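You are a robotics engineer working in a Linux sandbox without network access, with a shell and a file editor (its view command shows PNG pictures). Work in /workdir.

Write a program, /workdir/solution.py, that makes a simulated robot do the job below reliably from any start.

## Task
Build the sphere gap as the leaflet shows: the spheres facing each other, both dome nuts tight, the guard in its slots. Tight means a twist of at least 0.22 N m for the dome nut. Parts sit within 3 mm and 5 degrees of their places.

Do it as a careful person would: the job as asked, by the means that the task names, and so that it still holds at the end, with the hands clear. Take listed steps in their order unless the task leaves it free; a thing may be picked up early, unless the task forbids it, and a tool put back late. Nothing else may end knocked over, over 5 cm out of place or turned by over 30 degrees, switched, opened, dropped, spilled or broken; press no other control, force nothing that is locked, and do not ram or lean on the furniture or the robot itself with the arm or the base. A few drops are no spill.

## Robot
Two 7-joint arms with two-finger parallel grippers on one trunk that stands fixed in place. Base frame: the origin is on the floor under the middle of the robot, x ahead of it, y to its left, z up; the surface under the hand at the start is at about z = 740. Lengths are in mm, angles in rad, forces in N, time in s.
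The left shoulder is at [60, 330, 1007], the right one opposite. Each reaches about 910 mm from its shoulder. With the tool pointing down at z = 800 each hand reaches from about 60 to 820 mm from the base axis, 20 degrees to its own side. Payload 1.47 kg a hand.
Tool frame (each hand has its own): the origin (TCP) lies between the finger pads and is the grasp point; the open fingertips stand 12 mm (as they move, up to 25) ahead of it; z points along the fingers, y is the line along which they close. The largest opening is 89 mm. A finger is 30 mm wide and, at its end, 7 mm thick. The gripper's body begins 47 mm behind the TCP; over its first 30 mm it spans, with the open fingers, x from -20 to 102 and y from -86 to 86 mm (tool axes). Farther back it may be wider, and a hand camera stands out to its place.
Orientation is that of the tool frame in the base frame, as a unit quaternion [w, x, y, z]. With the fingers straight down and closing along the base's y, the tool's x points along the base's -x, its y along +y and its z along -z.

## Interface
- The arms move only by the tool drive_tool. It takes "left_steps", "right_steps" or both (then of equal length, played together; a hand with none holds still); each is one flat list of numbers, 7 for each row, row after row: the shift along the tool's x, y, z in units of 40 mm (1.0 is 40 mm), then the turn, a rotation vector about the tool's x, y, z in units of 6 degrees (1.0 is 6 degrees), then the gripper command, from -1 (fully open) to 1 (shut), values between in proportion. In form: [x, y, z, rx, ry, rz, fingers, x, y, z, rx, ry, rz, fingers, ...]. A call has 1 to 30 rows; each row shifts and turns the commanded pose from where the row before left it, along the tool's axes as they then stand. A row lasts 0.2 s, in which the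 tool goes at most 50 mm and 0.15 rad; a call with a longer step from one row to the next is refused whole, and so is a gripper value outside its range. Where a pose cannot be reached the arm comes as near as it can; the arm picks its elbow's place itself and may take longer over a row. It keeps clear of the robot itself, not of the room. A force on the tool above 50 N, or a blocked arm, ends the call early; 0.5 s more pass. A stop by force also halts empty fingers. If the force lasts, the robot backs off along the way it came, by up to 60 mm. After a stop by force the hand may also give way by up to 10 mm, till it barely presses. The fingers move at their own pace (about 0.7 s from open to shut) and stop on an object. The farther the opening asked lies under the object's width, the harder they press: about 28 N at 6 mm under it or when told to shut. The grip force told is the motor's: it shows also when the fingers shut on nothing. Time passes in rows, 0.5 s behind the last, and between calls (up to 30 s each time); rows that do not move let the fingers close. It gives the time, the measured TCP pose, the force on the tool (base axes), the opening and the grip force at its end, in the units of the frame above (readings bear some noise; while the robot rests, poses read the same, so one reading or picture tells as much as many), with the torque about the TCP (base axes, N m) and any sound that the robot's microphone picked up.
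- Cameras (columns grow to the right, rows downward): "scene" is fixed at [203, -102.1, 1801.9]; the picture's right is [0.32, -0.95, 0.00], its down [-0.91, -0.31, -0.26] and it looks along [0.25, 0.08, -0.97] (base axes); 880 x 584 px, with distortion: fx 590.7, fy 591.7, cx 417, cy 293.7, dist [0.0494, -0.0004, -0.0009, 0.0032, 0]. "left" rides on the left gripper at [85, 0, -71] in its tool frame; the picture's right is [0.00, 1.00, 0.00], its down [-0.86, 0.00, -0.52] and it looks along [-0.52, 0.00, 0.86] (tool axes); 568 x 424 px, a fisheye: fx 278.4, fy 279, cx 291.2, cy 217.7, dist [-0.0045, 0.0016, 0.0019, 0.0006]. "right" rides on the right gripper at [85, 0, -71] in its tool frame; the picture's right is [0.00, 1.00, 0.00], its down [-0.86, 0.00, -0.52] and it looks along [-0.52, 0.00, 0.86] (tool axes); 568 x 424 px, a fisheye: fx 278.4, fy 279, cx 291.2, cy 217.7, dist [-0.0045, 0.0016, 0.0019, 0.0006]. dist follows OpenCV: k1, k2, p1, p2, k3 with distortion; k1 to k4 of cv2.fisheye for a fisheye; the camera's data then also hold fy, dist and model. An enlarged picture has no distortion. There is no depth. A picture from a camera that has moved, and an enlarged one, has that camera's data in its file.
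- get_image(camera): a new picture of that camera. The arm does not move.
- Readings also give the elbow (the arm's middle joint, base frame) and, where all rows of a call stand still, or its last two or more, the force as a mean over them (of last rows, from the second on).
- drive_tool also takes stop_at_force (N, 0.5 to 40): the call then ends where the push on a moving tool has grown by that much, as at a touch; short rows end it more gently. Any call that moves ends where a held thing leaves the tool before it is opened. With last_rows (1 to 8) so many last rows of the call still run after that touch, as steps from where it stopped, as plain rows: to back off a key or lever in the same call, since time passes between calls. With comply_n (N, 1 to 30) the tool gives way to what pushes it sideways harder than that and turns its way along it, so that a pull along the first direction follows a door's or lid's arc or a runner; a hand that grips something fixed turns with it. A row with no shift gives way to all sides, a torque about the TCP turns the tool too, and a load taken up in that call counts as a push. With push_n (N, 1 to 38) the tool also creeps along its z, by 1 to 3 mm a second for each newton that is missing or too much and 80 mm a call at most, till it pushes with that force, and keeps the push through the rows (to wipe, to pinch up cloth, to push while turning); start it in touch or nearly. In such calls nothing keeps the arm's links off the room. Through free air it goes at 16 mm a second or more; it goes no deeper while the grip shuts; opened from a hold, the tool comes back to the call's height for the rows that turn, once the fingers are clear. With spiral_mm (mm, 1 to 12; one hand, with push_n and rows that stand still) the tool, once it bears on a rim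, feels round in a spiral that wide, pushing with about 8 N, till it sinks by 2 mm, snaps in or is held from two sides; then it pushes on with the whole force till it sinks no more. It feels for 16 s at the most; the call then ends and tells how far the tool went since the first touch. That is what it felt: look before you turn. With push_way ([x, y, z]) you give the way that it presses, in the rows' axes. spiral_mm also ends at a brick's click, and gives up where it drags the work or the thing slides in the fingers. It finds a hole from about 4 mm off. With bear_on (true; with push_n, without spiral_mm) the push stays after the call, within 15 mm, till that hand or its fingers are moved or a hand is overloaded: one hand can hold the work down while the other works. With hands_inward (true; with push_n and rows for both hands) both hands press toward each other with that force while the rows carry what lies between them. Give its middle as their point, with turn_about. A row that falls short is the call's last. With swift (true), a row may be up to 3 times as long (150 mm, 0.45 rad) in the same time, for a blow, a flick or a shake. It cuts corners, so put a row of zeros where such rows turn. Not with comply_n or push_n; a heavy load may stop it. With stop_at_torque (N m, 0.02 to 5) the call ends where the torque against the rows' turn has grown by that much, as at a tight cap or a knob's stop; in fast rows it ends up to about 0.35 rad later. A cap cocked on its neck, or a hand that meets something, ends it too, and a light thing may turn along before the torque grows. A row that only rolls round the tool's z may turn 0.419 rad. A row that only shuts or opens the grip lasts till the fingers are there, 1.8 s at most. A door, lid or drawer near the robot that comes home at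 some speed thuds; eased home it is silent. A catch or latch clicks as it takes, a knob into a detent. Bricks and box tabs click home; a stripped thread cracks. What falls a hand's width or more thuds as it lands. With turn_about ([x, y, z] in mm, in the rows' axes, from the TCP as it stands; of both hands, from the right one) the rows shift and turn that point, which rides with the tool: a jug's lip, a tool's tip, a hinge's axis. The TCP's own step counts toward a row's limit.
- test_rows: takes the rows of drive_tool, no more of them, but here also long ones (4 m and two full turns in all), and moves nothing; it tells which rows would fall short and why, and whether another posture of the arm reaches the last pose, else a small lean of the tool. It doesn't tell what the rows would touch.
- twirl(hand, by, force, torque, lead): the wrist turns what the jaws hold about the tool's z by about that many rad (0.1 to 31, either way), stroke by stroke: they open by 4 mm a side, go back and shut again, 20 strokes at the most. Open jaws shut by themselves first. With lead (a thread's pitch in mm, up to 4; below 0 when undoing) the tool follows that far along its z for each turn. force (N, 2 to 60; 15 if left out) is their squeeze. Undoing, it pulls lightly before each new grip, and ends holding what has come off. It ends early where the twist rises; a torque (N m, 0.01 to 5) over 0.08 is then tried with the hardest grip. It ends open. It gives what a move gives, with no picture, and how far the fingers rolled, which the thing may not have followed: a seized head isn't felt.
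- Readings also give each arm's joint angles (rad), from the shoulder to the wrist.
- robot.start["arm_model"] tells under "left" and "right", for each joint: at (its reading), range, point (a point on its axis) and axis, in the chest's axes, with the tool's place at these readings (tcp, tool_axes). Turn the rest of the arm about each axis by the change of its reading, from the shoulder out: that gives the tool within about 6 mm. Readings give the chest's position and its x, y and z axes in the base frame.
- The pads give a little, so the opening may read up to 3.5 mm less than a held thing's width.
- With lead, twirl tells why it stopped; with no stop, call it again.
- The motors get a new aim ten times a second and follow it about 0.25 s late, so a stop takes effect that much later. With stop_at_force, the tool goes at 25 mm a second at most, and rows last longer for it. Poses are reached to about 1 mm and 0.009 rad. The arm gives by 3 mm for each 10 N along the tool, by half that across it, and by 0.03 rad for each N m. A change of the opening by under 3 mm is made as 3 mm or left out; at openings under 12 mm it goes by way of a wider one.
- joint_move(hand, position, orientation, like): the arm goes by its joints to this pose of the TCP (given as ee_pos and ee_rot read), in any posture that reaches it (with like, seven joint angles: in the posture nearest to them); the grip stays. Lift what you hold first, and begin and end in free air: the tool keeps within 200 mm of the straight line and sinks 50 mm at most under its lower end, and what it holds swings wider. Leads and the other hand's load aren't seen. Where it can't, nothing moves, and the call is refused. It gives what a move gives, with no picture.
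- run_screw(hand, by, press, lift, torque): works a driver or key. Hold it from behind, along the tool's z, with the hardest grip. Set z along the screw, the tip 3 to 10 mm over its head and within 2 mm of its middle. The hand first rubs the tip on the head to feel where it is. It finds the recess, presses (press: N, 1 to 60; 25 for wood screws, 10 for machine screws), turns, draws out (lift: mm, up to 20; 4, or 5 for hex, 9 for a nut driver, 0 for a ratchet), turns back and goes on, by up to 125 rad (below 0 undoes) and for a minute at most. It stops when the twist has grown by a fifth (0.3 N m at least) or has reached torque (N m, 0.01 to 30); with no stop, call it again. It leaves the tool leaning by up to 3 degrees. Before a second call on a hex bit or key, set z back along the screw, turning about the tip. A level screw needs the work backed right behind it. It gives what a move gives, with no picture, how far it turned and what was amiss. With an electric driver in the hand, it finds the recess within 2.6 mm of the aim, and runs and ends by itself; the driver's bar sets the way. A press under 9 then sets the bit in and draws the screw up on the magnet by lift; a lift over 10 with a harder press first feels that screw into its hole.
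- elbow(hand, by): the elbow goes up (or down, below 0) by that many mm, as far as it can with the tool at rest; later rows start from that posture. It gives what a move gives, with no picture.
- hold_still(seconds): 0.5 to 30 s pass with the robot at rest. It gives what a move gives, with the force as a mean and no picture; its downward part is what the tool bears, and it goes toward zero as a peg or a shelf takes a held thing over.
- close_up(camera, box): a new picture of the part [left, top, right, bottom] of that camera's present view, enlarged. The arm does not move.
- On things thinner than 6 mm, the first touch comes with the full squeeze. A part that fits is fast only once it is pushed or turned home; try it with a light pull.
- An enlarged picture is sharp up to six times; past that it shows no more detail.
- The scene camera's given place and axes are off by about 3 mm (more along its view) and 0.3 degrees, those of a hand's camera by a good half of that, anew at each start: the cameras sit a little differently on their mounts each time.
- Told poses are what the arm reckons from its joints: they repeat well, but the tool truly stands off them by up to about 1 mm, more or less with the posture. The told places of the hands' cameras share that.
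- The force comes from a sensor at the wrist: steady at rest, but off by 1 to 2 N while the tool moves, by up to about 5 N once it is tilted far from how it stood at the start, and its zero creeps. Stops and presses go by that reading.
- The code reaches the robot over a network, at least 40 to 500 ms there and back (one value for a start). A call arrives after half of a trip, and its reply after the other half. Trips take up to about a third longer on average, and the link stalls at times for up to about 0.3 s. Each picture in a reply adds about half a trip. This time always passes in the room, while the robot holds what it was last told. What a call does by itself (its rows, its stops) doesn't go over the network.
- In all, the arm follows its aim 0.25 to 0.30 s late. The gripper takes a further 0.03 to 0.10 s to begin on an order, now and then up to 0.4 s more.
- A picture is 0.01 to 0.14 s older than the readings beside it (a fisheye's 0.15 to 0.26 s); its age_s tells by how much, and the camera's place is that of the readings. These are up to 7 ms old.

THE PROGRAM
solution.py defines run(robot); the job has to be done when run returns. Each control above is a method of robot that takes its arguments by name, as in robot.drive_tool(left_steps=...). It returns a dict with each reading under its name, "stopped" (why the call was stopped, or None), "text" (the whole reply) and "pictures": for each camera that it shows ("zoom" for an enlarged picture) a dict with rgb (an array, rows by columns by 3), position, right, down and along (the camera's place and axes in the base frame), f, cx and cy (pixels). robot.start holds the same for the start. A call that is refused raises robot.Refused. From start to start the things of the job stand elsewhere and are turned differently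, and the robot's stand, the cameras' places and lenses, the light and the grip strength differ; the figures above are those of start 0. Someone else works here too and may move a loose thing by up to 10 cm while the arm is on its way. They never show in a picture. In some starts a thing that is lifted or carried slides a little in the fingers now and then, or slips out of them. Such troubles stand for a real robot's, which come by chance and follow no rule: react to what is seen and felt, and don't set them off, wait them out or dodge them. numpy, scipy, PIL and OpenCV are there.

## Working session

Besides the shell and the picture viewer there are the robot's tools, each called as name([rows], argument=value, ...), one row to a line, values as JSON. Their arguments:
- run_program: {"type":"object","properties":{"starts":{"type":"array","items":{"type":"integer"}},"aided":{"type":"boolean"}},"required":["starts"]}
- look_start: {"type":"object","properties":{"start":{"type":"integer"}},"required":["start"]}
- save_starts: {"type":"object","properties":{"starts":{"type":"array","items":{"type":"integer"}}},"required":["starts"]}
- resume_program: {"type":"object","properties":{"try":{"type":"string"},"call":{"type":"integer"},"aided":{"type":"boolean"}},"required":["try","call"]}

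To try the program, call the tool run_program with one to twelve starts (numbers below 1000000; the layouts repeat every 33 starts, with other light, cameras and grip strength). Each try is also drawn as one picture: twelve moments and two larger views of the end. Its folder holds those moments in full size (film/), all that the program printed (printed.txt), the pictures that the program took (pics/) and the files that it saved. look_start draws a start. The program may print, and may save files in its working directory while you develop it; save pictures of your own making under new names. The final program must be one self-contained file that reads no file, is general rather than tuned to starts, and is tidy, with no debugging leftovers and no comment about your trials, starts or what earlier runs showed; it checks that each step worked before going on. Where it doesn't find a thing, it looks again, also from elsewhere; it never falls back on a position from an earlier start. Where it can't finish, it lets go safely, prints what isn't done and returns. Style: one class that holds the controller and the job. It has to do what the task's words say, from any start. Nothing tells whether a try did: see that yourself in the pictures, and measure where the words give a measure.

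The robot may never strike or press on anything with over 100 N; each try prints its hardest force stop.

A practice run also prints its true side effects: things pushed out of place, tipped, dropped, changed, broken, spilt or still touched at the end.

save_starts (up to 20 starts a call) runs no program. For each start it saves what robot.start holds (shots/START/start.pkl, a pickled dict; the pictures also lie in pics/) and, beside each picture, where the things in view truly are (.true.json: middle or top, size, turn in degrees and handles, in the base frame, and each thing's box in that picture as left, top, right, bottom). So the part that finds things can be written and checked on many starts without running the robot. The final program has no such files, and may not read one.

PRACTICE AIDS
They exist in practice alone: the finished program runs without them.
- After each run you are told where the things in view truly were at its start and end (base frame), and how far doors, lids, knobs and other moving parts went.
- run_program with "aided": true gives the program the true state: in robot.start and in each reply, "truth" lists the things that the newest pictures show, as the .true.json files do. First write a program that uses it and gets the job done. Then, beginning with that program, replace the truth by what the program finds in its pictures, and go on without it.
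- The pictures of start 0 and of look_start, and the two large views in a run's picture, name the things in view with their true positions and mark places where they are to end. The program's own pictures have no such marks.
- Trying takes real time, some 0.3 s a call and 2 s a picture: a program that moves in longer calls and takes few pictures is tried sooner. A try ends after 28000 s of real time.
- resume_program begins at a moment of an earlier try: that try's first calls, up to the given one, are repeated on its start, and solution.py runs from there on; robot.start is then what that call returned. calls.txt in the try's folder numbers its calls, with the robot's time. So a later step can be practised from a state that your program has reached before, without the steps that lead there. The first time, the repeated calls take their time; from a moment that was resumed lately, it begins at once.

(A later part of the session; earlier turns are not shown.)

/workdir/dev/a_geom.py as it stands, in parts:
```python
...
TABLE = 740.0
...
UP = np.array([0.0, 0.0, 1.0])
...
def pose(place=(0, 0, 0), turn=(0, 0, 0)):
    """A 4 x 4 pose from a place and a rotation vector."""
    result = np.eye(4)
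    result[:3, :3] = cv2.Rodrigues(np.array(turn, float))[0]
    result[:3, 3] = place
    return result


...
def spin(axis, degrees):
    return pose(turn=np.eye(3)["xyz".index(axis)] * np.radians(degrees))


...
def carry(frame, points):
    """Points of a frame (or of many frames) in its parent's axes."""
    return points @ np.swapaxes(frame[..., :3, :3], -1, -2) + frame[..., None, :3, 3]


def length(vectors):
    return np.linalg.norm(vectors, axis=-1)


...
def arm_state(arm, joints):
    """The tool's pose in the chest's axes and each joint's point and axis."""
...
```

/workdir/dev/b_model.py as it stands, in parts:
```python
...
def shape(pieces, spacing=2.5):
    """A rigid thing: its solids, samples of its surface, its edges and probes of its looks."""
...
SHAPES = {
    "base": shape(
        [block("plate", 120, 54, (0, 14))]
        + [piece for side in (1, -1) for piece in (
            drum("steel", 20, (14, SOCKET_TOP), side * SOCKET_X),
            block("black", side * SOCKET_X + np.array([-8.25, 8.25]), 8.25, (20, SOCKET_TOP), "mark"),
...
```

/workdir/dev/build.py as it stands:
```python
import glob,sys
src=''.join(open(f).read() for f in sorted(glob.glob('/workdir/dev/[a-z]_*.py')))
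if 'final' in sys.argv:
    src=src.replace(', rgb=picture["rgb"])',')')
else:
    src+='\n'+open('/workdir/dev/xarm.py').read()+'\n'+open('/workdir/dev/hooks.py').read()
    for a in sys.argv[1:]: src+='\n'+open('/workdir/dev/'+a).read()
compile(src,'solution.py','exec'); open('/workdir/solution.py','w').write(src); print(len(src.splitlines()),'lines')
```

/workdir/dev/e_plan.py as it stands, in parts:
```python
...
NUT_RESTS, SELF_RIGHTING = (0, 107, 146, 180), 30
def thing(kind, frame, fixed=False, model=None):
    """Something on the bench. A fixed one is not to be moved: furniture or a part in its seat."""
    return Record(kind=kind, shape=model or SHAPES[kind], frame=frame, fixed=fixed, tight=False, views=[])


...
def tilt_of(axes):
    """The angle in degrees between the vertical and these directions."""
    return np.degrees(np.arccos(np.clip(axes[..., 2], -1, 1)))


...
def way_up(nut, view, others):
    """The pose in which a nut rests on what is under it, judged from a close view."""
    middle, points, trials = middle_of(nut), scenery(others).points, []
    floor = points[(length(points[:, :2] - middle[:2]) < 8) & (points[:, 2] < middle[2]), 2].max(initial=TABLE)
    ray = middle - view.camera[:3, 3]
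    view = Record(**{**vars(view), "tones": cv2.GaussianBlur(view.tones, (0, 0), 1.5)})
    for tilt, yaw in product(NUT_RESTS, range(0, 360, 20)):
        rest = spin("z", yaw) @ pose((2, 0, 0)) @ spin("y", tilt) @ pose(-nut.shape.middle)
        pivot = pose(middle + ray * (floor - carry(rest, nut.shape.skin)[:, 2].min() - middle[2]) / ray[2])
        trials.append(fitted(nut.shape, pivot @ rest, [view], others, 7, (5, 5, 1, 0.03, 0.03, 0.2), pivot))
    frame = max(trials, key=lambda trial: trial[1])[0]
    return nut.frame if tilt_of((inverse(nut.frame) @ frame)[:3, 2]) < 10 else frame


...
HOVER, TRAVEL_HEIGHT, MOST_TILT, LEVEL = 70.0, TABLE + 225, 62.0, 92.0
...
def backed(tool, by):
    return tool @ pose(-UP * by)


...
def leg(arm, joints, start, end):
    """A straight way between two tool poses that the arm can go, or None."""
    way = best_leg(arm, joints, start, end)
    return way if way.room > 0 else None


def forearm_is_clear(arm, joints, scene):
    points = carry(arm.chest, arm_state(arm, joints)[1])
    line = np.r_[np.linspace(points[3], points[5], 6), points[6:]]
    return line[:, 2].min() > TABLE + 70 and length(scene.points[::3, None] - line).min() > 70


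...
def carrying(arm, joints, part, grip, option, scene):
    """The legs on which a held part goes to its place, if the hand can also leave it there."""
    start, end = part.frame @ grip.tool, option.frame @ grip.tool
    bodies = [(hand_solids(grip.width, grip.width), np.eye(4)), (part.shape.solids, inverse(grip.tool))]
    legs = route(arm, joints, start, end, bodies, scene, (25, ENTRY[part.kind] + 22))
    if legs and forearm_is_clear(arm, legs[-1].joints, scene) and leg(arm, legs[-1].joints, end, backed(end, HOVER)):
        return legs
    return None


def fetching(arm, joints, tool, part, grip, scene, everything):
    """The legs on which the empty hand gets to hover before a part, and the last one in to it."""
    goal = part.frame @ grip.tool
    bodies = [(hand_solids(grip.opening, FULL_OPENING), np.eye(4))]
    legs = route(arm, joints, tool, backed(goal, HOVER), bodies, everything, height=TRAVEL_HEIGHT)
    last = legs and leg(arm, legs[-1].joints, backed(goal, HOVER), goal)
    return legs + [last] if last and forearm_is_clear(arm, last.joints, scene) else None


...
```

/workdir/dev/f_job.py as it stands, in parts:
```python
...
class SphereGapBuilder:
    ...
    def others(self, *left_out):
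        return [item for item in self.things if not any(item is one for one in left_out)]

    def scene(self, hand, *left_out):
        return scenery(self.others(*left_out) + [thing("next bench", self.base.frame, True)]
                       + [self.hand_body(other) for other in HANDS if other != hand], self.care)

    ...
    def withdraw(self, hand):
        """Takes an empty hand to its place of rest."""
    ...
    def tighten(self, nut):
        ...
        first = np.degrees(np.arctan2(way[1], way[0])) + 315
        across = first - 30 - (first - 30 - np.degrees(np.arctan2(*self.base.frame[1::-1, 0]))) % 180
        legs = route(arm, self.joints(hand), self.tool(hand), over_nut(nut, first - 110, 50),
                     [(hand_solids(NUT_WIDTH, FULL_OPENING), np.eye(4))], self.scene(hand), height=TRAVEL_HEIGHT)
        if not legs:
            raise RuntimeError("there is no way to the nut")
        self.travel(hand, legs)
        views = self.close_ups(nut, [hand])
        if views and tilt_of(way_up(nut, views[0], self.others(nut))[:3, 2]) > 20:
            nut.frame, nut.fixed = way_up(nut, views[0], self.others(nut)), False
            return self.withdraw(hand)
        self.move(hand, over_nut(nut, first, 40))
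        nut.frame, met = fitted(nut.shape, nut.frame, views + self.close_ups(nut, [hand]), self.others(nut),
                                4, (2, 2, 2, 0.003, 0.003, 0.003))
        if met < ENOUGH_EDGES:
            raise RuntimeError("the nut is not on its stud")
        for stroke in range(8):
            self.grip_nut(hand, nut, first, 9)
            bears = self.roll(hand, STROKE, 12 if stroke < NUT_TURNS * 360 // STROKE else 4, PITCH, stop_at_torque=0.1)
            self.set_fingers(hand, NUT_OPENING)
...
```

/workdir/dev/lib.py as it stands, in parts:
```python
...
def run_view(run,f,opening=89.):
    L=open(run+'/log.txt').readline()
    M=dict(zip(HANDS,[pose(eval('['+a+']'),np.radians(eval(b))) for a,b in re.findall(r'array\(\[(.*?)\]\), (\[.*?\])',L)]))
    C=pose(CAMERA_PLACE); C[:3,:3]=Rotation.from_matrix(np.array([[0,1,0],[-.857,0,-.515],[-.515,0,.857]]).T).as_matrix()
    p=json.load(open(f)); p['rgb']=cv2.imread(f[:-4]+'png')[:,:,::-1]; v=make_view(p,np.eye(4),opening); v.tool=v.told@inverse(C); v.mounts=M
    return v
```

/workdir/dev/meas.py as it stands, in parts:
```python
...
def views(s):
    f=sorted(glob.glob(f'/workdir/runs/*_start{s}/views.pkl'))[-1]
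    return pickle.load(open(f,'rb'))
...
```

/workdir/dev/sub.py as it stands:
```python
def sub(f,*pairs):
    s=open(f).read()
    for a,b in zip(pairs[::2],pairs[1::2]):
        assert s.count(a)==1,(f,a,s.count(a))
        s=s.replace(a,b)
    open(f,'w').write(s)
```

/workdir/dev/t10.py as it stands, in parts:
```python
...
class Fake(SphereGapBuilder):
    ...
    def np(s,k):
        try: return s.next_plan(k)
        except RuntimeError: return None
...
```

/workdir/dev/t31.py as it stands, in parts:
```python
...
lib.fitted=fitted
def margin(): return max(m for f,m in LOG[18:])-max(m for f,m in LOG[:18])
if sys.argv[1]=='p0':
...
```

```bash
cd /workdir/dev; cat t28.py; python3 - <<'E'
from sub import sub
sub('e_plan.py','''    ray = middle - view.camera[:3, 3]
    view = Record(**{**vars(view), "tones": cv2.GaussianBlur(view.tones, (0, 0), 1.5)})
    for tilt, yaw in product(NUT_RESTS, range(0, 360, 20)):
        rest = spin("z", yaw) @ pose((2, 0, 0)) @ spin("y", tilt) @ pose(-nut.shape.middle)
        pivot = pose(middle + ray * (floor - carry(rest, nut.shape.skin)[:, 2].min() - middle[2]) / ray[2])
''','''    view = Record(**{**vars(view), "tones": cv2.GaussianBlur(view.tones, (0, 0), 1.5)})
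    for tilt, way, yaw in product(NUT_RESTS, (UP, middle - view.camera[:3, 3]), range(0, 360, 20)):
        rest = spin("z", yaw) @ pose((2, 0, 0)) @ spin("y", tilt) @ pose(-nut.shape.middle)
        pivot = pose(middle + way * (floor - carry(rest, nut.shape.skin)[:, 2].min() - middle[2]) / way[2])
''')
sub('f_job.py','''        if views and tilt_of(way_up(nut, views[0], self.others(nut))[:3, 2]) > 20:
            nut.frame, nut.fixed = way_up(nut, views[0], self.others(nut)), False
            return self.withdraw(hand)
''','''        if views:
            nut.frame = way_up(nut, views[0], self.others(nut))
        if tilt_of(nut.frame[:3, 2]) > 20:
            nut.fixed = False
            return self.withdraw(hand)
''')
E
sed -i 's/LOG\[18:\]/LOG[36:]/; s/LOG\[:18\]/LOG[:36]/' t31.py
```

```text
from lib import *
D=pickle.load(open('cache/nuts.pkl','rb')); M=SHAPES['nut']
LAB={26:107,29:146,30:146,31:146,32:146,33:146,34:146,35:146,58:107,60:107,71:146,72:146,73:146,74:146,**{k:178 for k in (61,62,63,64,65,66,67,68,69,70,75)}}
SKIP={8,21,27,36,39}
def V(d):
    v=run_view(d['run'],d['zoom'],53.); v.camera=v.told@v.mounts[d['hand']]; v.side=d['hand']; return v
def score(F,view,tol,faint):
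    v=Record(**{**vars(view),'faint':faint}); l=edge_marks(M,F,v,(),2.0)
    if l is None: return 0,0
    s=(l.strength*np.exp(-0.5*(l.offsets/tol)**2)).max(1)
    return s@l.weights/l.weights.sum(), (s-0.4)@l.weights/100
if __name__=='__main__':
  part=int(sys.argv[1][1]); out={}
  for i,d in list(enumerate(D))[part::2]:
    if i in SKIP: continue
    t0=time.time(); z=V(d); view=Record(**{**vars(z),'faint':2.5*z.faint,'tones':cv2.GaussianBlur(z.tones,(0,0),1.5)}); mid=np.array(d['mid']); ray=unit(mid-z.camera[:3,3]); T=[]
    for tilt,step,lean in ((0,360,0.003),(107,20,0.15),(146,24,0.15),(180,360,0.1)):
        for yaw in range(0,360,step):
            R=spin('z',yaw)@spin('y',tilt)@pose(-M.middle); h=TABLE-carry(R,M.skin)[:,2].min(); p=mid+ray*(h-mid[2])/ray[2]
            for off in ([(0,0,0)] if step<360 else [(0,0,0),(3,0,0),(-3,0,0),(0,3,0),(0,-3,0)]):
                pv=pose(p+off); F,met=fitted(M,pv@R,[view],(),7,(5,5,1,lean,lean,lean),pv)
                T.append((tilt,F,met,[score(F,view,t,f*z.faint) for t in (0.3,0.6) for f in (1.5,3,5)]))
    out[i]=T; print(i,'%.1f'%(time.time()-t0),flush=True)
  pickle.dump(out,open(f'cache/way{part}.pkl','wb'))
```

```bash
cd /workdir/dev; cat > t33.py <<'E'
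from lib import *
run='/workdir/runs/034_start126'
far=[thing('base',pose((0,2000,740)),True)]
M=SHAPES['nut']
for z,h in (('102','right'),('111','right'),('092','left'),('094','right'),('140','left'),('142','right')):
    try: v=run_view(run,f'{run}/pics/{z}_zoom.json',53.)
    except Exception as e: print(z,e); continue
    d=[length(v.told[:3,3]-(349,-72,754))]
    v.camera=v.told@v.mounts[h]
    t0=time.time(); F=way_up(thing('nut',pose(np.array((344,-71.7,761.6))-M.middle)),v,far)
    print(z,h,d,carry(F,M.middle[None])[0],tilt_of(F[:3,2]),time.time()-t0)
E
timeout 300 python3 t33.py; (timeout 550 python3 t31.py p0 > o0.txt 2>&1 &) ; timeout 550 python3 t31.py p1; cat o0.txt
```

```text
102 right [np.float64(178.13225423824846)] [348.95 -71.34 754.46] 147.01161164213534 1.048567771911621
111 right [np.float64(170.8395153352994)] [348.27 -71.67 753.79] 145.53580413089335 1.0557703971862793
092 left [np.float64(659.3714355353893)] [344.  -71.7 761.6] 0.0 0.13623976707458496
094 right [np.float64(496.9322489032082)] [347.92 -71.33 753.56] 146.17556809147382 0.7169029712677002
140 left [np.float64(659.5268455491406)] [344.  -71.7 761.6] 0.0 0.13456201553344727
142 right [np.float64(496.87834527175767)] [347.97 -71.94 753.76] 146.2959457668446 0.7493197917938232
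stud:; 102:189 t0 -0.16/0.61; 102:309 t0 -0.19/0.63; 104:205 t0 -0.19/0.63; 104:289 t0 -0.17/0.61; 112:180 t0 -0.16/0.60; 112:264 t0 -0.17/0.60; 126:180 t0 -0.20/0.68; 126:261 t0 -0.18/0.56; 108:250 t0 -0.17/0.65; 108:428 t0 -0.20/0.62; 117:184 t0 -0.13/0.56; 117:305 t0 -0.16/0.58; 123:280 t0 -0.15/0.63; 123:406 t0 -0.16/0.62; 130:218 t0 -0.15/0.60; 130:338 t0 -0.18/0.66; t99:260 t0 -0.15/0.63; t99:364 t0 -0.21/0.63; 334:219 t0 -0.19/0.61; 334:319 t0 -0.18/0.56; 336:221 t0 -0.13/0.58; 336:312 t0 -0.17/0.54; 337:300 t0 -0.18/0.64; 337:795 t179 0.20/0.68; 337:882 t176 0.17/0.68; 337:966 t177 0.17/0.68; 337:1050 t178 0.20/0.69; 337:1133 t178 0.23/0.68; 344:272 t0 -0.15/0.62; 344:360 t0 -0.19/0.59; 345:311 t0 -0.14/0.61; 345:411 t0 -0.16/0.64; 352:358 t0 -0.17/0.60; 352:445 t0 -0.18/0.62
```

```bash
cd /workdir/dev; sleep 30; cat o0.txt; python3 build.py
```

```text
1799 lines
```

```bash
cd /workdir/dev; sleep 20; cat o0.txt; pgrep -af t31
```

```text
table: upright max [-0.15 -0.15 -0.14] tipped min [0.08 0.1  0.12] wrong []
```

```bash
cd /workdir; cat runs/034_start112/printed.txt | tail -20; sed -n 168,225p runs/034_start112/calls.txt | cut -c1-170; ls runs/034_start112/film; sed -n 137,176p dev/c_see.py
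```

```text
168 321.0 s close_up
169 321.6 s close_up
170 322.2 s close_up
171 325.0 s drive_tool
172 330.2 s drive_tool
173 338.0 s joint_move
174 338.4 s close_up
175 338.9 s close_up
176 340.2 s close_up
177 340.8 s close_up
178 346.5 s test_rows
179 350.8 s test_rows
180 354.4 s drive_tool
181 356.1 s drive_tool
182 356.4 s close_up
183 358.9 s drive_tool
184 361.6 s drive_tool
185 361.9 s close_up
186 363.3 s drive_tool
187 364.4 s drive_tool
188 365.6 s drive_tool
189 367.3 s drive_tool
190 368.6 s drive_tool
191 372.3 s drive_tool
192 372.6 s close_up
193 373.2 s close_up
194 375.2 s drive_tool
195 376.3 s drive_tool
196 377.4 s drive_tool
197 380.3 s drive_tool
198 381.8 s drive_tool
199 383.7 s drive_tool
200 384.1 s close_up
201 384.7 s close_up
202 385.3 s close_up
203 387.6 s drive_tool
204 392.1 s drive_tool
205 394.4 s joint_move
206 395.5 s drive_tool
207 396.6 s drive_tool
208 397.8 s drive_tool
209 398.9 s drive_tool
210 400.1 s drive_tool
211 401.2 s drive_tool
212 408.1 s drive_tool
213 410.0 s drive_tool
214 410.4 s get_image
215 410.9 s get_image
216 414.2 s drive_tool
217 414.6 s get_image
218 415.1 s get_image
219 418.4 s drive_tool
220 418.8 s get_image
221 419.4 s get_image
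222 422.9 s drive_tool
223 423.3 s get_image
224 423.8 s get_image
225 425.9 s drive_tool
00_0s.png
01_24s.png
02_64s.png
03_86s.png
04_117s.png
05_159s.png
06_201s.png
07_249s.png
08_314s.png
09_396s.png
10_492s.png
11_605s.png
def tip_lead(opening):
    """How far the fingertips stand ahead of the TCP."""
    return float(np.interp(opening, (0, 22, 34, 50, 70, 89), (25.1, 25.4, 24.8, 23, 19, 12.3)))


def hand_pieces(opening):
    """The gripper in its tool frame: the two pads first, the camera and its stalk last."""
    inner, tip = opening / 2, tip_lead(opening)
    knee_y = np.interp(opening, (0, 34, 89), (53, 69, 87))
    knee_z = np.interp(opening, (0, 34, 89), (-33, -42, -60))
    fingers = [block("black", x, sorted(side * np.array(y)), z) for x, y, z in (
        (16, (inner, inner + 7), (tip - 40, tip)),
        (8, (inner + 5, inner + 14.5), (tip - 45, tip - 8.5)),
        (14, (inner + 1, inner + 20), (-50, tip - 40)),
        (10, (inner + 15, inner + 36), (-70, tip - 50)),
        (8, (45, knee_y), (-90, knee_z))) for side in (1, -1)]
    return fingers + [
        block("paper", (-19, 31), 53, (-85, -47)), block("paper", (-30, 37), 53, (-150, -85)),
        block("black", (-57, -30), 18, (-122, -81)), drum("paper", 40, (-300, -150)),
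        block("black", (35, 80), 6, (-128, -88)), block("black", (74, 112), 15, (-101, -65))]


def make_view(picture, tool, opening):
    camera = pose(picture["position"])
    axes = np.array([picture[key] for key in ("right", "down", "along")], float).T
    camera[:3, :3] = Rotation.from_matrix(axes).as_matrix()
    rgb = np.asarray(picture["rgb"], np.float32)
    wide = picture.get("model") == "fisheye"
    logs = np.log(cv2.GaussianBlur(rgb, (0, 0), 0.7) + 12)
    tones = np.dstack([logs.mean(2), 1.5 * (logs[..., 0] - logs[..., 1]), 1.2 * (logs[..., 1] - logs[..., 2])])
    valid = np.zeros(rgb.shape[:2], np.float32)
    valid[2:-2, 2:-2] = 1
    centre = float(picture["cx"]), float(picture["cy"])
    if wide:
        valid *= length(np.dstack(np.mgrid[:len(valid), :valid.shape[1]][::-1]) - centre) < 280
    slopes = length(tones[2:] - tones[:-2])
    return Record(camera=camera, told=camera, tool=tool, hand=packed(hand_pieces(opening)[:-2]),
                  focus=(float(picture["f"]), float(picture.get("fy", picture["f"]))), centre=centre,
                  lens=[float(term) for term in picture["dist"]] if wide else None, tones=tones, valid=valid,
                  screens=[], faint=0.04 + 2 * float(np.median(slopes)), rgb=picture["rgb"])
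```

```bash
cd /workdir; python3 - <<'E'
import json,glob,cv2,numpy as np
run='runs/034_start112'
fs=sorted(glob.glob(run+'/pics/*.json'),key=lambda f:int(f.split('/')[-1].split('_')[0]))
print([f.split('/')[-1] for f in fs if 165<int(f.split('/')[-1].split('_')[0])<240])
ims=[cv2.imread(f'{run}/film/{n}') for n in ('08_314s.png','09_396s.png')]
print(ims[0].shape)
cv2.imwrite('pics/a.png',np.hstack(ims))
E
```

```text
['166_right.json', '169_left.json', '170_right.json', '174_zoom.json', '176_zoom.json', '180_zoom.json', '184_zoom.json', '191_zoom.json', '192_zoom.json', '200_zoom.json', '201_zoom.json', '202_zoom.json', '207_zoom.json', '208_zoom.json', '209_zoom.json', '210_zoom.json', '216_zoom.json', '219_zoom.json', '226_zoom.json', '227_zoom.json', '235_zoom.json', '236_zoom.json', '237_zoom.json']
(400, 640, 3)
```

View /workdir/pics/a.png

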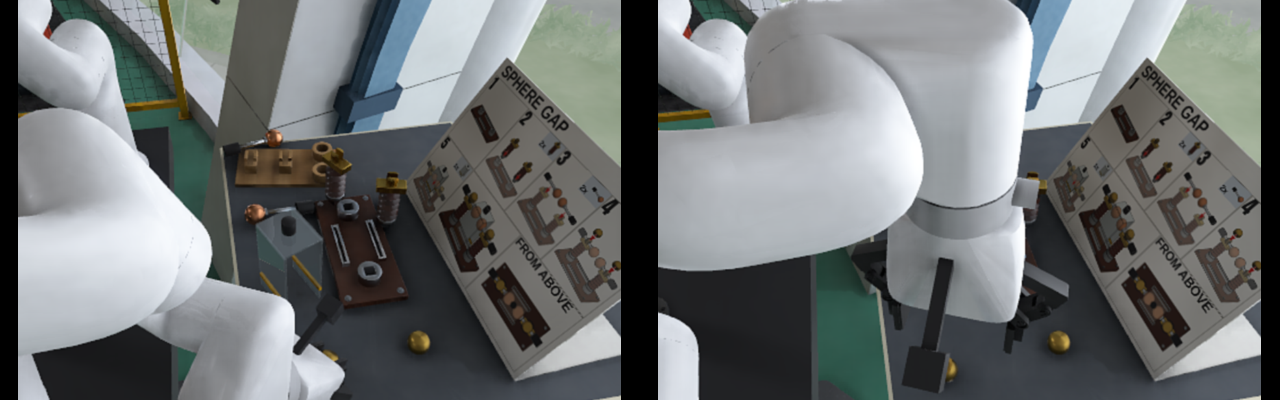

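```bash
cd /workdir/dev; python3 - <<'E'
from sub import sub
sub('e_plan.py','''def forearm_is_clear(arm, joints, scene):
    points = carry(arm.chest, arm_state(arm, joints)[1])
    line = np.r_[np.linspace(points[3], points[5], 6), points[6:]]
    return line[:, 2].min() > TABLE + 70 and length(scene.points[::3, None] - line).min() > 70
''','''def forearm_is_clear(arm, legs, scene):
    """Whether the forearm and the wrist keep off the table and the things at the ends of these legs."""
    joints = [carry(arm.chest, arm_state(arm, way.joints)[1]) for way in legs]
    line = np.concatenate([np.r_[np.linspace(points[3], points[5], 6), points[6:]] for points in joints])
    return line[:, 2].min() > TABLE + 70 and length(scene.points[::3, None] - line).min() > 70
''','''    if legs and forearm_is_clear(arm, legs[-1].joints, scene) and leg(arm, legs[-1].joints, end, backed(end, HOVER)):
        return legs
    return None
''','''    away = legs and leg(arm, legs[-1].joints, end, backed(end, HOVER))
    return legs if away and forearm_is_clear(arm, [legs[-1], away], scene) else None
''','''forearm_is_clear(arm, last.joints, scene)''','''forearm_is_clear(arm, [legs[-1], last], scene)''')
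E
cat par.sh t10.py; grep -n "forearm_is_clear" *.py
```

```text
cd /workdir/dev; export OMP_NUM_THREADS=1 OPENBLAS_NUM_THREADS=1; python3 $1 p0 > o0.txt 2>&1 & python3 $1 p1 > o1.txt 2>&1; wait; sort -n o0.txt o1.txt
from lib import *
exec(open('/workdir/dev/xarm.py').read())
args=sys.argv[1:]
SS=ALL[int(args[0][1])::2] if args[0][0]=='p' else [int(a) for a in args]
class Fake(SphereGapBuilder):
    def __init__(s,found):
        st={'chest position':[0,0,1007],'chest axes':np.eye(3),'arm_model':ARM_MODEL,'left_gripper_width':89,'right_gripper_width':89}
        super().__init__(Record(start=st)); s.q={h:s.arms[h].zero for h in HANDS}
        s.T={h:s.arms[h].chest@s.arms[h].tool for h in HANDS}
        s.things=[thing(k,F@spin('z',180*(k=='base' and F[1,0]<0)),k not in STEPS) for k,F in found]; s.base=s.things[0]
        for t in s.things: settle(t)
        for st in SURVEY+((-150,340,294),):
            for h in HANDS:
                G=resting_pose(h,s.base.frame[:3,3],s.arms[h],*st); l=leg(s.arms[h],s.q[h],s.T[h],G)
                if l is None: print('survey leg fails',h,st); continue
                s.q[h],s.T[h]=l.joints,G
        for h in HANDS:
            q=follow(s.arms[h],np.array(REST_POSTURE),s.T[h][None])[0]
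            if np.abs(s.q[h]-REST_POSTURE).max()>0.4: s.q[h]=q
    def np(s,k):
        try: return s.next_plan(k)
        except RuntimeError: return None
    def in_reach(s,h,l): return True
    def tool(s,h): return s.T[h]
    def joints(s,h): return s.q[h]
for s in SS:
    g=Fake(pickle.load(open(f'cache/found{s}.pkl','rb'))); out=f'{s} '; t0=time.time()
    for n in range(12):
        k=g.still_to_do()
        if k is None: break
        p=g.np(k)
        if p is None: out+=f'NO PLAN {k}'; break
        t1=tilt_of(-(p.part.frame@p.grip.tool)[:3,2]); t2=tilt_of(-(p.option.frame@p.grip.tool)[:3,2])
        out+=('' if p.seating else '*')+f'{p.part.kind[0]}{p.hand[0].upper()}{p.cost:.0f}'+(f'({t1:.0f}/{t2:.0f})' if max(t1,t2)>13 else '')+(f'w{p.grip.width:.0f}' if p.grip.width!=GRIPS[p.part.kind][0][1] else '')+('!' if g.care<1 else '')+' '
        p.part.frame=p.option.frame; p.part.fixed=p.seating; p.part.tight=True
    print(out,'%.0fs'%(time.time()-t0),flush=True)
e_plan.py:290:def forearm_is_clear(arm, legs, scene):
e_plan.py:360:    return legs if away and forearm_is_clear(arm, [legs[-1], away], scene) else None
e_plan.py:369:    return legs + [last] if last and forearm_is_clear(arm, [legs[-1], last], scene) else None
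t19.py:9:for n in ('grips_on','picks','set_downs','fetching','carrying','parking','forearm_is_clear','route'): count(n)
```

```bash
cd /workdir/dev; time timeout 570 sh par.sh t10.py
```

```text
real	9m30.004s
user	8m42.891s
sys	0m0.148s
```

```bash
cd /workdir/dev; sleep 60; sort -n o0.txt o1.txt; pgrep -af t10
```

```text
23 pL1 pL1 eL2 eL9(17/15) nR1 nR8(15/15) gR1  13s
99 *eL10w10 pL0 *pL5w38 *pL10(30/60)w38 pL0 eR2 *eL3w10 eL3 nL4 nR1 gR1  70s
100 *eL11(15/4)w10 pR0 pL1 eR2 *eL9(14/4)w10 eL3(4/14) nR1 nR6(15/15) gR1  41s
101 pL0 pL1 eL2 *eL5w10 eL3 nR1 nR6(15/15) gR1  34s
102 pL1 pL1 eR4(15/1) eL2 nR1 nR6(15/15) gR1  21s
103 pL0 pL1 eR3(16/15) eR5 nL1 nR1 gR1  33s
104 *eL4 pL0 pL1 eL2 eR3 nR8(15/15) nR1 gR1  31s
105 *eL6 pL0 pL1 eL2 eR3(11/15) nR1 nR2 gR1  31s
106 *eL5 *nL6 pR0 pL1 eL2 eR2 nR1 nR1 gR1  36s
107 pL0 pL1 eL2 *eR12(15/4)w10 eL2 nR8(15/15) nR2 gR0  45s
108 pR0 *pR15(57/45)w38 pR1 eL2 eR6(20/15) nR5(15/15) nR1 gR0  39s
109 pL0 pL1 eL3 eL3 nR5(15/15) nR1 gR1  27s
110 *nR7 pR0 pR1 eL5(15/1) eL2 nR1 nL2 gR1  50s
111 *eR3 pL0 pL1 eR2 *eR9w10 eR2 nL2 nR1 gR1  45s
112 pL0 pL0 eL4(10/15) eL4(15/1) nR1 nR2 gR0  24s
113 *eL6w10 *eR7(19/4) pL1 pL1 eL2 eR2 nR1 nR1 gR1  34s
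114 *eR3 *eL11(21/16)w10 *nL11(15/15) pL1 pL1 eR5(11/15) eR2 nR1 nR1 gR1  41s
115 pR0 pL0 eL2 *eL6w10 eL2 nR1 nR6(15/15) gR1  23s
116 *gR2 pL0 pL1(15/15) eL2 eL3(5/14) nR1 *gR2 nR6 gR1  25s
117 pL2(30/15) pL1 eL2 eL3 nR1 nR2 gR1  15s
118 *eL6w10 *eL8(16/4) pR0 pL1 eL2 eR2 nR2 nL1 gR1  50s
119 *eL4(14/11) pR0 pL1 eL2(4/15) eR2 nR1 nR2 gR1  21s
120 pL1 pL0 eL2 eL3 nR1 nR6(15/15) gR1  25s
121 *eL4(19/4) *eL10w10 pR0 *pL7w38 *pR12(45/45)w38 pR1 eL4(11/15) eL2 nR1 nR2 gR1  65s
123 *eL3w10 pL0 *pL17(14/75)w38 pR0 eL3(22/15) eL2 nR1 *gR2 nR5(15/15) gR1  59s
124 *eL9w10 pR0 pL1 eL2 eL3 nR5(15/15) nR1 gR1  37s
125 *eL3(16/4) pL0 pL1 eR2 eL3 nR1 nR4 gR1  24s
126 pL0 pL1 eL2 eL3 nR1 nR2 gR1  12s
127 *eL9(22/21)w10 pL0 pL1 eL2 eL3 nL1 nR1 gR1  33s
128 *eL7w10 pL1 pL1 eR2 *eR4w10 eL2 nL2 nR1 gR1  56s
130 pL1 *pR12(24/60)w38 pL1 eR2 eL2 nL1 nR1 gR1  30s
```

```bash
cd /workdir/dev; export OMP_NUM_THREADS=1; (timeout 300 python3 t10.py 129 > o0.txt &); timeout 300 python3 t10.py 131; sleep 15; cat o0.txt; python3 build.py
```

```text
131 *eL4 pR1(15/15) pL1 eR4(23/15) eL3(4/14) nR1 nL4 gR1(15/15)  40s
129 *eL5w10 pL0 pL0 eL2 eL3 nR1 nR2 gR1  26s
1799 lines
```

run_program(starts=[340,346,347,349,350,351])

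```text
start 340: the program ran to its end; ended at 658 s after 380 calls; force stops 0; side effects: none; picture: runs/035_start340/film.png
truly, at the start (base frame, mm): electrode post middle [296.0, 241.0, 802.0], turned 169.0 degrees; sphere electrode middle [360.0, 26.0, 757.0], turned -95.0 degrees; electrode post middle [521.0, 3.0, 802.0], turned -148.0 degrees; sphere electrode middle [389.0, 177.0, 777.0], turned -85.0 degrees; spark guard middle [360.0, -343.0, 824.0], turned 25.0 degrees; dome nut middle [291.0, -107.0, 752.0], turned -178.0 degrees; dome nut middle [434.0, -244.0, 752.0], turned -75.0 degrees; arrester housing middle [460.0, -470.0, 791.0], turned -90.0 degrees; varistor middle [340.0, -450.0, 751.0], turned -90.0 degrees; electrode holder middle [393.0, 182.0, 760.0], turned -85.0 degrees; varistor middle [340.0, -520.0, 751.0], turned -90.0 degrees; varistor middle [460.0, -570.0, 751.0], turned -90.0 degrees; leaflet middle [671.0, -73.0, 873.0], turned -89.0 degrees; varistor middle [340.0, -590.0, 751.0], turned -90.0 degrees
truly, at the end (base frame, mm): electrode post middle [440.0, -135.0, 818.0], turned 89.0 degrees; sphere electrode middle [440.0, 11.0, 867.0], turned -91.0 degrees; electrode post middle [440.0, 15.0, 818.0], turned -91.0 degrees; sphere electrode middle [440.0, -131.0, 867.0], turned 88.0 degrees; spark guard middle [440.0, -59.0, 838.0], turned 90.0 degrees; dome nut middle [440.0, 15.0, 884.0], turned -170.0 degrees; dome nut middle [440.0, -135.0, 884.0], turned -120.0 degrees; varistor middle [340.0, -450.0, 751.0], turned -90.0 degrees; arrester housing middle [460.0, -470.0, 791.0], turned -90.0 degrees; varistor middle [340.0, -520.0, 751.0], turned -90.0 degrees; electrode holder middle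 [393.0, 182.0, 760.0], turned -85.0 degrees; varistor middle [340.0, -590.0, 751.0], turned -90.0 degrees; varistor middle [460.0, -570.0, 751.0], turned -90.0 degrees
The sphere gap is built.

start 346: the program ran to its end; ended at 659 s after 412 calls; force stops 0; side effects: none; picture: runs/035_start346/film.png
truly, at the start (base frame, mm): electrode post middle [481.0, -24.0, 816.0], turned 153.0 degrees; sphere electrode middle [292.0, 59.0, 757.0], turned 95.0 degrees; electrode post middle [403.0, 145.0, 816.0], turned 119.0 degrees; sphere electrode middle [439.0, 326.0, 761.0], turned 16.0 degrees; spark guard middle [385.0, -177.0, 824.0], turned -29.0 degrees; dome nut middle [482.0, -284.0, 752.0], turned -14.0 degrees; dome nut middle [281.0, -220.0, 752.0], turned -133.0 degrees; arrester housing middle [460.0, -370.0, 791.0], turned -90.0 degrees; varistor middle [340.0, -350.0, 751.0], turned -90.0 degrees; electrode holder middle [420.0, 268.0, 760.0], turned -97.0 degrees; varistor middle [340.0, -420.0, 751.0], turned -90.0 degrees; varistor middle [460.0, -470.0, 751.0], turned -90.0 degrees; varistor middle [340.0, -490.0, 751.0], turned -90.0 degrees; leaflet middle [679.0, -47.0, 873.0], turned -85.0 degrees
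truly, at the end (base frame, mm): electrode post middle [440.0, -35.0, 818.0], turned 89.0 degrees; sphere electrode middle [440.0, -31.0, 867.0], turned 88.0 degrees; electrode post middle [440.0, 115.0, 818.0], turned 89.0 degrees; sphere electrode middle [440.0, 110.0, 867.0], turned -92.0 degrees; spark guard middle [441.0, 41.0, 838.0], turned -90.0 degrees; dome nut middle [440.0, 115.0, 884.0], turned -12.0 degrees; dome nut middle [440.0, -35.0, 884.0], turned -128.0 degrees; varistor middle [340.0, -350.0, 751.0], turned -90.0 degrees; arrester housing middle [460.0, -370.0, 791.0], turned -90.0 degrees; varistor middle [340.0, -420.0, 751.0], turned -90.0 degrees; electrode holder middle [420.0, 268.0, 760.0], turned -97.0 degrees; varistor middle [340.0, -490.0, 751.0], turned -90.0 degrees; varistor middle [460.0, -470.0, 751.0], turned -90.0 degrees
The sphere gap is built.

start 347: the program ran to its end; ended at 698 s after 467 calls; force stops 0; side effects: none; picture: runs/035_start347/film.png
truly, at the start (base frame, mm): electrode post middle [608.0, 3.0, 802.0], turned -51.0 degrees; sphere electrode middle [351.0, 53.0, 757.0], turned 113.0 degrees; electrode post middle [590.0, -100.0, 816.0], turned 148.0 degrees; sphere electrode middle [461.0, 110.0, 777.0], turned -89.0 degrees; spark guard middle [501.0, -280.0, 824.0], turned -11.0 degrees; dome nut middle [417.0, -130.0, 752.0], turned 28.0 degrees; dome nut middle [465.0, -425.0, 752.0], turned -60.0 degrees; electrode holder middle [466.0, 114.0, 760.0], turned -89.0 degrees; varistor middle [440.0, -500.0, 751.0], turned -90.0 degrees; arrester housing middle [560.0, -520.0, 791.0], turned -90.0 degrees; varistor middle [440.0, -570.0, 751.0], turned -90.0 degrees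; varistor middle [440.0, -640.0, 751.0], turned -90.0 degrees; varistor middle [560.0, -620.0, 751.0], turned -90.0 degrees; leaflet middle [775.0, -186.0, 873.0], turned -84.0 degrees
truly, at the end (base frame, mm): electrode post middle [540.0, -185.0, 818.0], turned -91.0 degrees; sphere electrode middle [540.0, -181.0, 867.0], turned 89.0 degrees; electrode post middle [540.0, -35.0, 818.0], turned 90.0 degrees; sphere electrode middle [540.0, -40.0, 867.0], turned -91.0 degrees; spark guard middle [540.0, -110.0, 838.0], turned -90.0 degrees; dome nut middle [540.0, -185.0, 884.0], turned 35.0 degrees; dome nut middle [540.0, -35.0, 884.0], turned -26.0 degrees; varistor middle [440.0, -500.0, 751.0], turned -90.0 degrees; arrester housing middle [560.0, -520.0, 791.0], turned -90.0 degrees; varistor middle [440.0, -570.0, 751.0], turned -90.0 degrees; electrode holder middle [466.0, 114.0, 760.0], turned -89.0 degrees; varistor middle [440.0, -640.0, 751.0], turned -90.0 degrees; varistor middle [560.0, -620.0, 751.0], turned -90.0 degrees
Trouble: the nut is not where it was.
The sphere gap is built.

start 349: the program ran to its end; ended at 899 s after 574 calls; force stops 0; side effects: none; picture: runs/035_start349/film.png
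truly, at the start (base frame, mm): electrode post middle [332.0, 243.0, 802.0], turned -85.0 degrees; sphere electrode middle [353.0, 115.0, 757.0], turned 176.0 degrees; electrode post middle [356.0, -118.0, 802.0], turned -29.0 degrees; sphere electrode middle [374.0, 39.0, 763.0], turned -168.0 degrees; spark guard middle [464.0, -277.0, 824.0], turned -125.0 degrees; dome nut middle [252.0, 41.0, 752.0], turned 55.0 degrees; dome nut middle [519.0, -178.0, 752.0], turned -155.0 degrees; electrode holder middle [426.0, 186.0, 760.0], turned -84.0 degrees; arrester housing middle [460.0, -470.0, 791.0], turned -90.0 degrees; varistor middle [340.0, -450.0, 751.0], turned -90.0 degrees; leaflet middle [708.0, -114.0, 873.0], turned -81.0 degrees; varistor middle [340.0, -520.0, 751.0], turned -90.0 degrees
truly, at the end (base frame, mm): electrode post middle [440.0, 15.0, 818.0], turned -91.0 degrees; sphere electrode middle [440.0, -130.0, 867.0], turned 89.0 degrees; electrode post middle [440.0, -135.0, 818.0], turned -91.0 degrees; sphere electrode middle [440.0, 11.0, 867.0], turned -92.0 degrees; spark guard middle [411.0, -361.0, 780.0], turned -101.0 degrees; dome nut middle [440.0, 15.0, 884.0], turned 58.0 degrees; dome nut middle [440.0, -135.0, 884.0], turned -77.0 degrees; varistor middle [340.0, -450.0, 751.0], turned -90.0 degrees; arrester housing middle [460.0, -470.0, 791.0], turned -90.0 degrees; varistor middle [340.0, -520.0, 751.0], turned -90.0 degrees; electrode holder middle [426.0, 186.0, 760.0], turned -84.0 degrees; varistor middle [340.0, -590.0, 751.0], turned -90.0 degrees; varistor middle [460.0, -570.0, 751.0], turned -90.0 degrees
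Trouble: the left hand was stopped: stopped in row 9 (left hand): the held thing left the tool; the commanded pose is now the measured one.
Trouble: the nut is not where it was.
Trouble: the right hand was stopped: stopped in row 7 (right hand): the held thing left the tool; the commanded pose is now the measured one.
Trouble: no guard can be brought to its seat.
Trouble: no guard can be brought to its seat.
Trouble: no guard can be brought to its seat.
Trouble: no guard can be brought to its seat.
Not finished: the step 'guard' and those after it are not done.

start 350: the program ran to its end; ended at 1242 s after 767 calls; force stops 0; side effects: none; picture: runs/035_start350/film.png
truly, at the start (base frame, mm): electrode post middle [271.0, 301.0, 802.0], turned -133.0 degrees; sphere electrode middle [316.0, 180.0, 762.0], turned 76.0 degrees; electrode post middle [534.0, 39.0, 802.0], turned 128.0 degrees; sphere electrode middle [394.0, 47.0, 766.0], turned -36.0 degrees; spark guard middle [482.0, -197.0, 824.0], turned 54.0 degrees; dome nut middle [288.0, -141.0, 752.0], turned 59.0 degrees; dome nut middle [271.0, -222.0, 752.0], turned -21.0 degrees; arrester housing middle [460.0, -370.0, 791.0], turned -90.0 degrees; electrode holder middle [434.0, 268.0, 760.0], turned -94.0 degrees; leaflet middle [674.0, 40.0, 873.0], turned -90.0 degrees; varistor middle [460.0, -470.0, 751.0], turned -90.0 degrees; varistor middle [340.0, -350.0, 751.0], turned -90.0 degrees; varistor middle [340.0, -420.0, 751.0], turned -90.0 degrees; varistor middle [340.0, -490.0, 751.0], turned -90.0 degrees; leaflet middle [698.0, -620.0, 873.0], turned -90.0 degrees
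truly, at the end (base frame, mm): electrode post middle [440.0, 115.0, 818.0], turned -91.0 degrees; sphere electrode middle [441.0, -31.0, 867.0], turned 87.0 degrees; electrode post middle [440.0, -35.0, 818.0], turned 88.0 degrees; sphere electrode middle [440.0, 110.0, 867.0], turned -91.0 degrees; spark guard middle [536.0, -63.0, 780.0], turned 97.0 degrees; dome nut middle [440.0, -35.0, 884.0], turned 66.0 degrees; dome nut middle [440.0, 115.0, 884.0], turned -106.0 degrees; varistor middle [340.0, -350.0, 751.0], turned -90.0 degrees; arrester housing middle [460.0, -370.0, 791.0], turned -90.0 degrees; varistor middle [340.0, -420.0, 751.0], turned -90.0 degrees; electrode holder middle [434.0, 268.0, 760.0], turned -94.0 degrees; varistor middle [340.0, -490.0, 751.0], turned -90.0 degrees; varistor middle [460.0, -470.0, 751.0], turned -90.0 degrees
Trouble: the right hand was stopped: stopped in row 8 (right hand): the held thing left the tool; the commanded pose is now the measured one.
Trouble: the right hand was stopped: stopped in row 15 (right hand): the held thing left the tool; the commanded pose is now the measured one.
Trouble: the right hand was stopped: stopped in row 13 (right hand): the held thing left the tool; the commanded pose is now the measured one.
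Trouble: the right hand was stopped: stopped in row 10 (right hand): the held thing left the tool; the commanded pose is now the measured one.
Trouble: the guard is not where it was.
Trouble: no guard can be brought to its seat.
Trouble: no guard can be brought to its seat.
Trouble: no guard can be brought to its seat.
Not finished: the step 'guard' and those after it are not done.

start 351: the program ran to its end; ended at 744 s after 409 calls; force stops 0; side effects: none; picture: runs/035_start351/film.png
truly, at the start (base frame, mm): electrode post middle [457.0, 140.0, 816.0], turned 155.0 degrees; sphere electrode middle [314.0, 234.0, 757.0], turned -60.0 degrees; electrode post middle [495.0, 65.0, 816.0], turned -47.0 degrees; sphere electrode middle [350.0, 87.0, 757.0], turned -127.0 degrees; spark guard middle [503.0, -222.0, 824.0], turned 47.0 degrees; dome nut middle [427.0, -119.0, 752.0], turned -99.0 degrees; dome nut middle [349.0, -287.0, 752.0], turned -82.0 degrees; arrester housing middle [510.0, -370.0, 791.0], turned -90.0 degrees; varistor middle [390.0, -350.0, 751.0], turned -90.0 degrees; varistor middle [390.0, -420.0, 751.0], turned -90.0 degrees; electrode holder middle [468.0, 259.0, 760.0], turned -90.0 degrees; varistor middle [510.0, -470.0, 751.0], turned -90.0 degrees; varistor middle [390.0, -490.0, 751.0], turned -90.0 degrees; leaflet middle [702.0, -61.0, 873.0], turned -96.0 degrees
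truly, at the end (base frame, mm): electrode post middle [490.0, -35.0, 818.0], turned 89.0 degrees; sphere electrode middle [490.0, -30.0, 867.0], turned 89.0 degrees; electrode post middle [490.0, 115.0, 818.0], turned -91.0 degrees; sphere electrode middle [489.0, 110.0, 867.0], turned -91.0 degrees; spark guard middle [490.0, 40.0, 838.0], turned 90.0 degrees; dome nut middle [490.0, -35.0, 884.0], turned -96.0 degrees; dome nut middle [490.0, 115.0, 884.0], turned -85.0 degrees; varistor middle [390.0, -350.0, 751.0], turned -90.0 degrees; arrester housing middle [510.0, -370.0, 791.0], turned -90.0 degrees; varistor middle [390.0, -420.0, 751.0], turned -90.0 degrees; electrode holder middle [468.0, 259.0, 760.0], turned -90.0 degrees; varistor middle [390.0, -490.0, 751.0], turned -90.0 degrees; varistor middle [510.0, -470.0, 751.0], turned -90.0 degrees
Trouble: the nut is not where it was.
The sphere gap is built.
```

```bash
cd /workdir; grep -v "  roll" runs/035_start349/log.txt | cut -c1-230 | grep -v "unwound\|glance" | tail -50
```

```text
 162  269  428  pick True width 24.0 [0.0, 0.3, 0.1] 
 166  275  438  sight 4.2 ov022 d[-0.8  1.2  4.5] r[-3.1  0.  -0.5] met 0.59 n2 w 23.7  
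 172  279  445  sight 0.2 ov023 d[ 0.3 -0.7  0.6] r[-1.3 -0.   0.1] met 0.38 n2 w 23.7  
 176  286  454  lower -0.0 [-0.5, -0.1, 0.3] stopped in row 19 
 180  289  459  seated electrode#[439.5  10.  867.6] t90 y-90 ov024 d[-0.2 -0.3  0. ] r[-0.1 -0.   0.2] met 0.67 n2 
 185  295  475 PLAN seat right electrode[ 319.5 -263.1  758.7] t85 y160 -> [ 439.5 -136.7  867.4] cost 3.0 care 1.0 w24 open 44 depth 9 tilt 10/15 yaw -20/-90
 189  310  485  confirm 3.5 ov025 d[ 0.4  1.1 -1.2] r[-0.3 -1.  -1.2] met 0.44 n3 fresh 0.48 
 192  313  490  confirm 1.6 ov026 d[ 0.5 -0.2 -1. ] r[ 0.2  0.4 -0.1] met 0.41 n3 fresh 0.55 
 196  317  493  pick True width 24.0 [1.1, 0.0, -0.8] 
 200  322  502  sight 1.7 ov027 d[-0.7 -0.2  1.5] r[ 1.7 -0.   1.3] met 0.33 n2 w 24.0  
 206  325  509  sight 0.8 ov028 d[-0.9  0.2  1.3] r[ 0.5 -0.   1.6] met 0.36 n2 w 24.0  
 210  332  519  lower -0.4 [0.5, 0.1, -0.9] stopped in row 18 
 214  335  525  seated electrode#[ 439.3 -130.7  867.6] t90 y89 ov029 d[-0.6  0.5  0.5] r[0.3 0.  0.1] met 0.62 n2 
 219  344  540 PLAN seat right nut[ 518.3 -177.9  751.9] t0 y-125 -> [ 439.5 -136.7  876.4] cost 2.4 care 1.0 w33 open 53 depth 7 tilt 0/0 yaw 180/-105
 222  352  549  confirm 1.0 ov030 d[0.5 0.9 0. ] r[ 0.  -0.   0.1] met 0.56 n9 fresh 0.41 
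 225  358  555  confirm 0.4 ov031 d[ 0.3 -0.2 -0. ] r[ 0.   0.  -0.2] met 0.56 n2 fresh 0.51 
 229  362  559  pick True width 33.9 [0.8, -0.2, -0.6] 
 233  368  571  sight 1.7 ov032 d[-0.2 -1.8 -1.9] r[-0.1 -0.  -0. ] met 0.44 n2 w 33.9  
 239  371  579  sight 0.8 ov033 d[ 1.1 -1.9  1.2] r[-0.  0.  0.] met 0.43 n2 w 33.9  
 243  377  586  lower -0.1 [0.4, -0.3, -0.9] stopped in row 11 
 247  379  592  seated nut#[ 439.5 -136.7  888.6] t0 y-51 ov034 d[-1.  -0.3  0.5] r[-0.   0.  -0.1] met 0.60 n2 
 309  491  737  tightened True
 311  491  745 PLAN seat left nut[251.4  39.1 751.9] t0 y15 -> [440.   13.7 876.5] cost 1.2 care 1.0 w33 open 53 depth 7 tilt 0/0 yaw 75/72
 314  501  756  confirm 0.8 ov035 d[0.1 0.7 0. ] r[ 0.   0.  -0.5] met 0.60 n9 fresh 0.58 
 317  507  762 TROUBLE in confirm the nut is not where it was ov036 d[ 0. -0. -0.] r[0. 0. 0.] met 0.00 n1
 340  541  810 survey base[439.6 -61.3 756.6] t0 y90; post#[ 439.4 -136.7  818.4] t0 y90; post#[440.   14.  818.5] t0 y-90; electrode#[439.5  10.  867.6] t90 y-90; electrode#[ 439.3 -130.7  867.6] t90 y89; nut#[ 440.3 -134.6  888.
 340  541  821 PLAN seat left nut[280.4 -52.8 751.9] t0 y110 -> [440.   13.7 876.5] cost 1.1 care 1.0 w33 open 53 depth 7 tilt 0/0 yaw 75/72
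 343  559  831  confirm 0.5 ov038 d[-0.3  0.2  0. ] r[-0.   0.   0.4] met 0.58 n9 fresh 0.55 
 346  565  837  confirm 0.5 ov039 d[-0.1  0.5  0. ] r[-0.   0.  -0.1] met 0.63 n2 fresh 0.57 
 350  569  841  pick True width 33.6 [-0.5, 0.2, 0.4] 
 354  573  851  sight 1.4 ov040 d[-1.2  1.2 -1.1] r[ 0.  0. -0.] met 0.49 n2 w 33.6  
 360  577  858  sight 0.5 ov041 d[-1.   3.4  0.1] r[ 0.2 -0.1  0. ] met 0.49 n2 w 33.6  
 364  582  866  lower 0.5 [-1.0, 0.4, 1.1] stopped in row 10 
 368  585  872  seated nut#[440.1  14.4 888.1] t1 y107 ov042 d[ 0.3  0.7 -0.8] r[ 0.   0.  -0.1] met 0.63 n2 
 439  706 1039  tightened True
 441  706 1043 PLAN seat right guard[ 464.  -277.5  823.8] t0 y-124 -> [439.6 -61.3 754. ] cost 0.6 care 1.0 w68 open 88 depth 12 tilt 0/0 yaw -124/-90
 444  712 1050  confirm 0.9 ov043 d[-0.4  0.6  0.1] r[-0.1 -0.   0.1] met 0.39 n9 fresh 0.38 
 447  716 1055  confirm 0.5 ov044 d[-0.3 -0.3  0.1] r[ 0.1 -0.  -0.1] met 0.38 n2 fresh 0.46 
 451  720 1060  pick True width 67.8 [0.8, -1.0, 1.2] 
 452  723 1063 STOP drive_tool stopped in row 7 (right hand): the held thing left the tool; the commanded pose is now the measured one
 452  723 1063 TROUBLE in carry_to the right hand was stopped: stopped in row 7 (right hand): the held thing left the tool; the commanded pose is now the measured one ov045 d[ 0.1 -0.9 -0.2] r[ 0.2 -0.1 -0.2] met 0.46 n1
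 480  758 1125 survey base[439.6 -61.3 756.6] t0 y90; post#[ 439.4 -136.7  818.4] t0 y90; post#[440.   14.  818.5] t0 y-90; electrode#[439.5  10.  867.6] t90 y-90; electrode#[ 439.3 -130.7  867.6] t90 y89; nut#[ 440.3 -134.6  888.
 480  758 1128 TROUBLE in next_plan no guard can be brought to its seat ov047 d[ 0.2 -0.  -0.4] r[0.1 0.  0.1] met 0.42 n10
 505  797 1185 survey base[439.6 -61.3 756.6] t0 y90; post#[ 439.4 -136.7  818.4] t0 y90; post#[440.   14.  818.5] t0 y-90; electrode#[439.5  10.  867.6] t90 y-90; electrode#[ 439.3 -130.7  867.6] t90 y89; nut#[ 440.3 -134.6  888.
 505  797 1188 TROUBLE in next_plan no guard can be brought to its seat ov049 d[ 0.2  0.2 -0.2] r[0.1 0.  0.1] met 0.44 n10
 531  840 1251 survey base[439.6 -61.3 756.6] t0 y90; post#[ 439.4 -136.7  818.4] t0 y90; post#[440.   14.  818.5] t0 y-90; electrode#[439.5  10.  867.6] t90 y-90; electrode#[ 439.3 -130.7  867.6] t90 y89; nut#[ 440.3 -134.6  888.
 531  840 1254 TROUBLE in next_plan no guard can be brought to its seat ov051 d[ 0.2 -0.2 -0.1] r[0.  0.  0.1] met 0.45 n10
 556  880 1307 survey base[439.6 -61.3 756.6] t0 y90; post#[ 439.4 -136.7  818.4] t0 y90; post#[440.   14.  818.5] t0 y-90; electrode#[439.5  10.  867.6] t90 y-90; electrode#[ 439.3 -130.7  867.6] t90 y89; nut#[ 440.3 -134.6  888.
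 556  880 1311 TROUBLE in next_plan no guard can be brought to its seat ov053 d[ 0.3  0.1 -0.2] r[0.1 0.  0.2] met 0.45 n10
 564  899 1321 END
```

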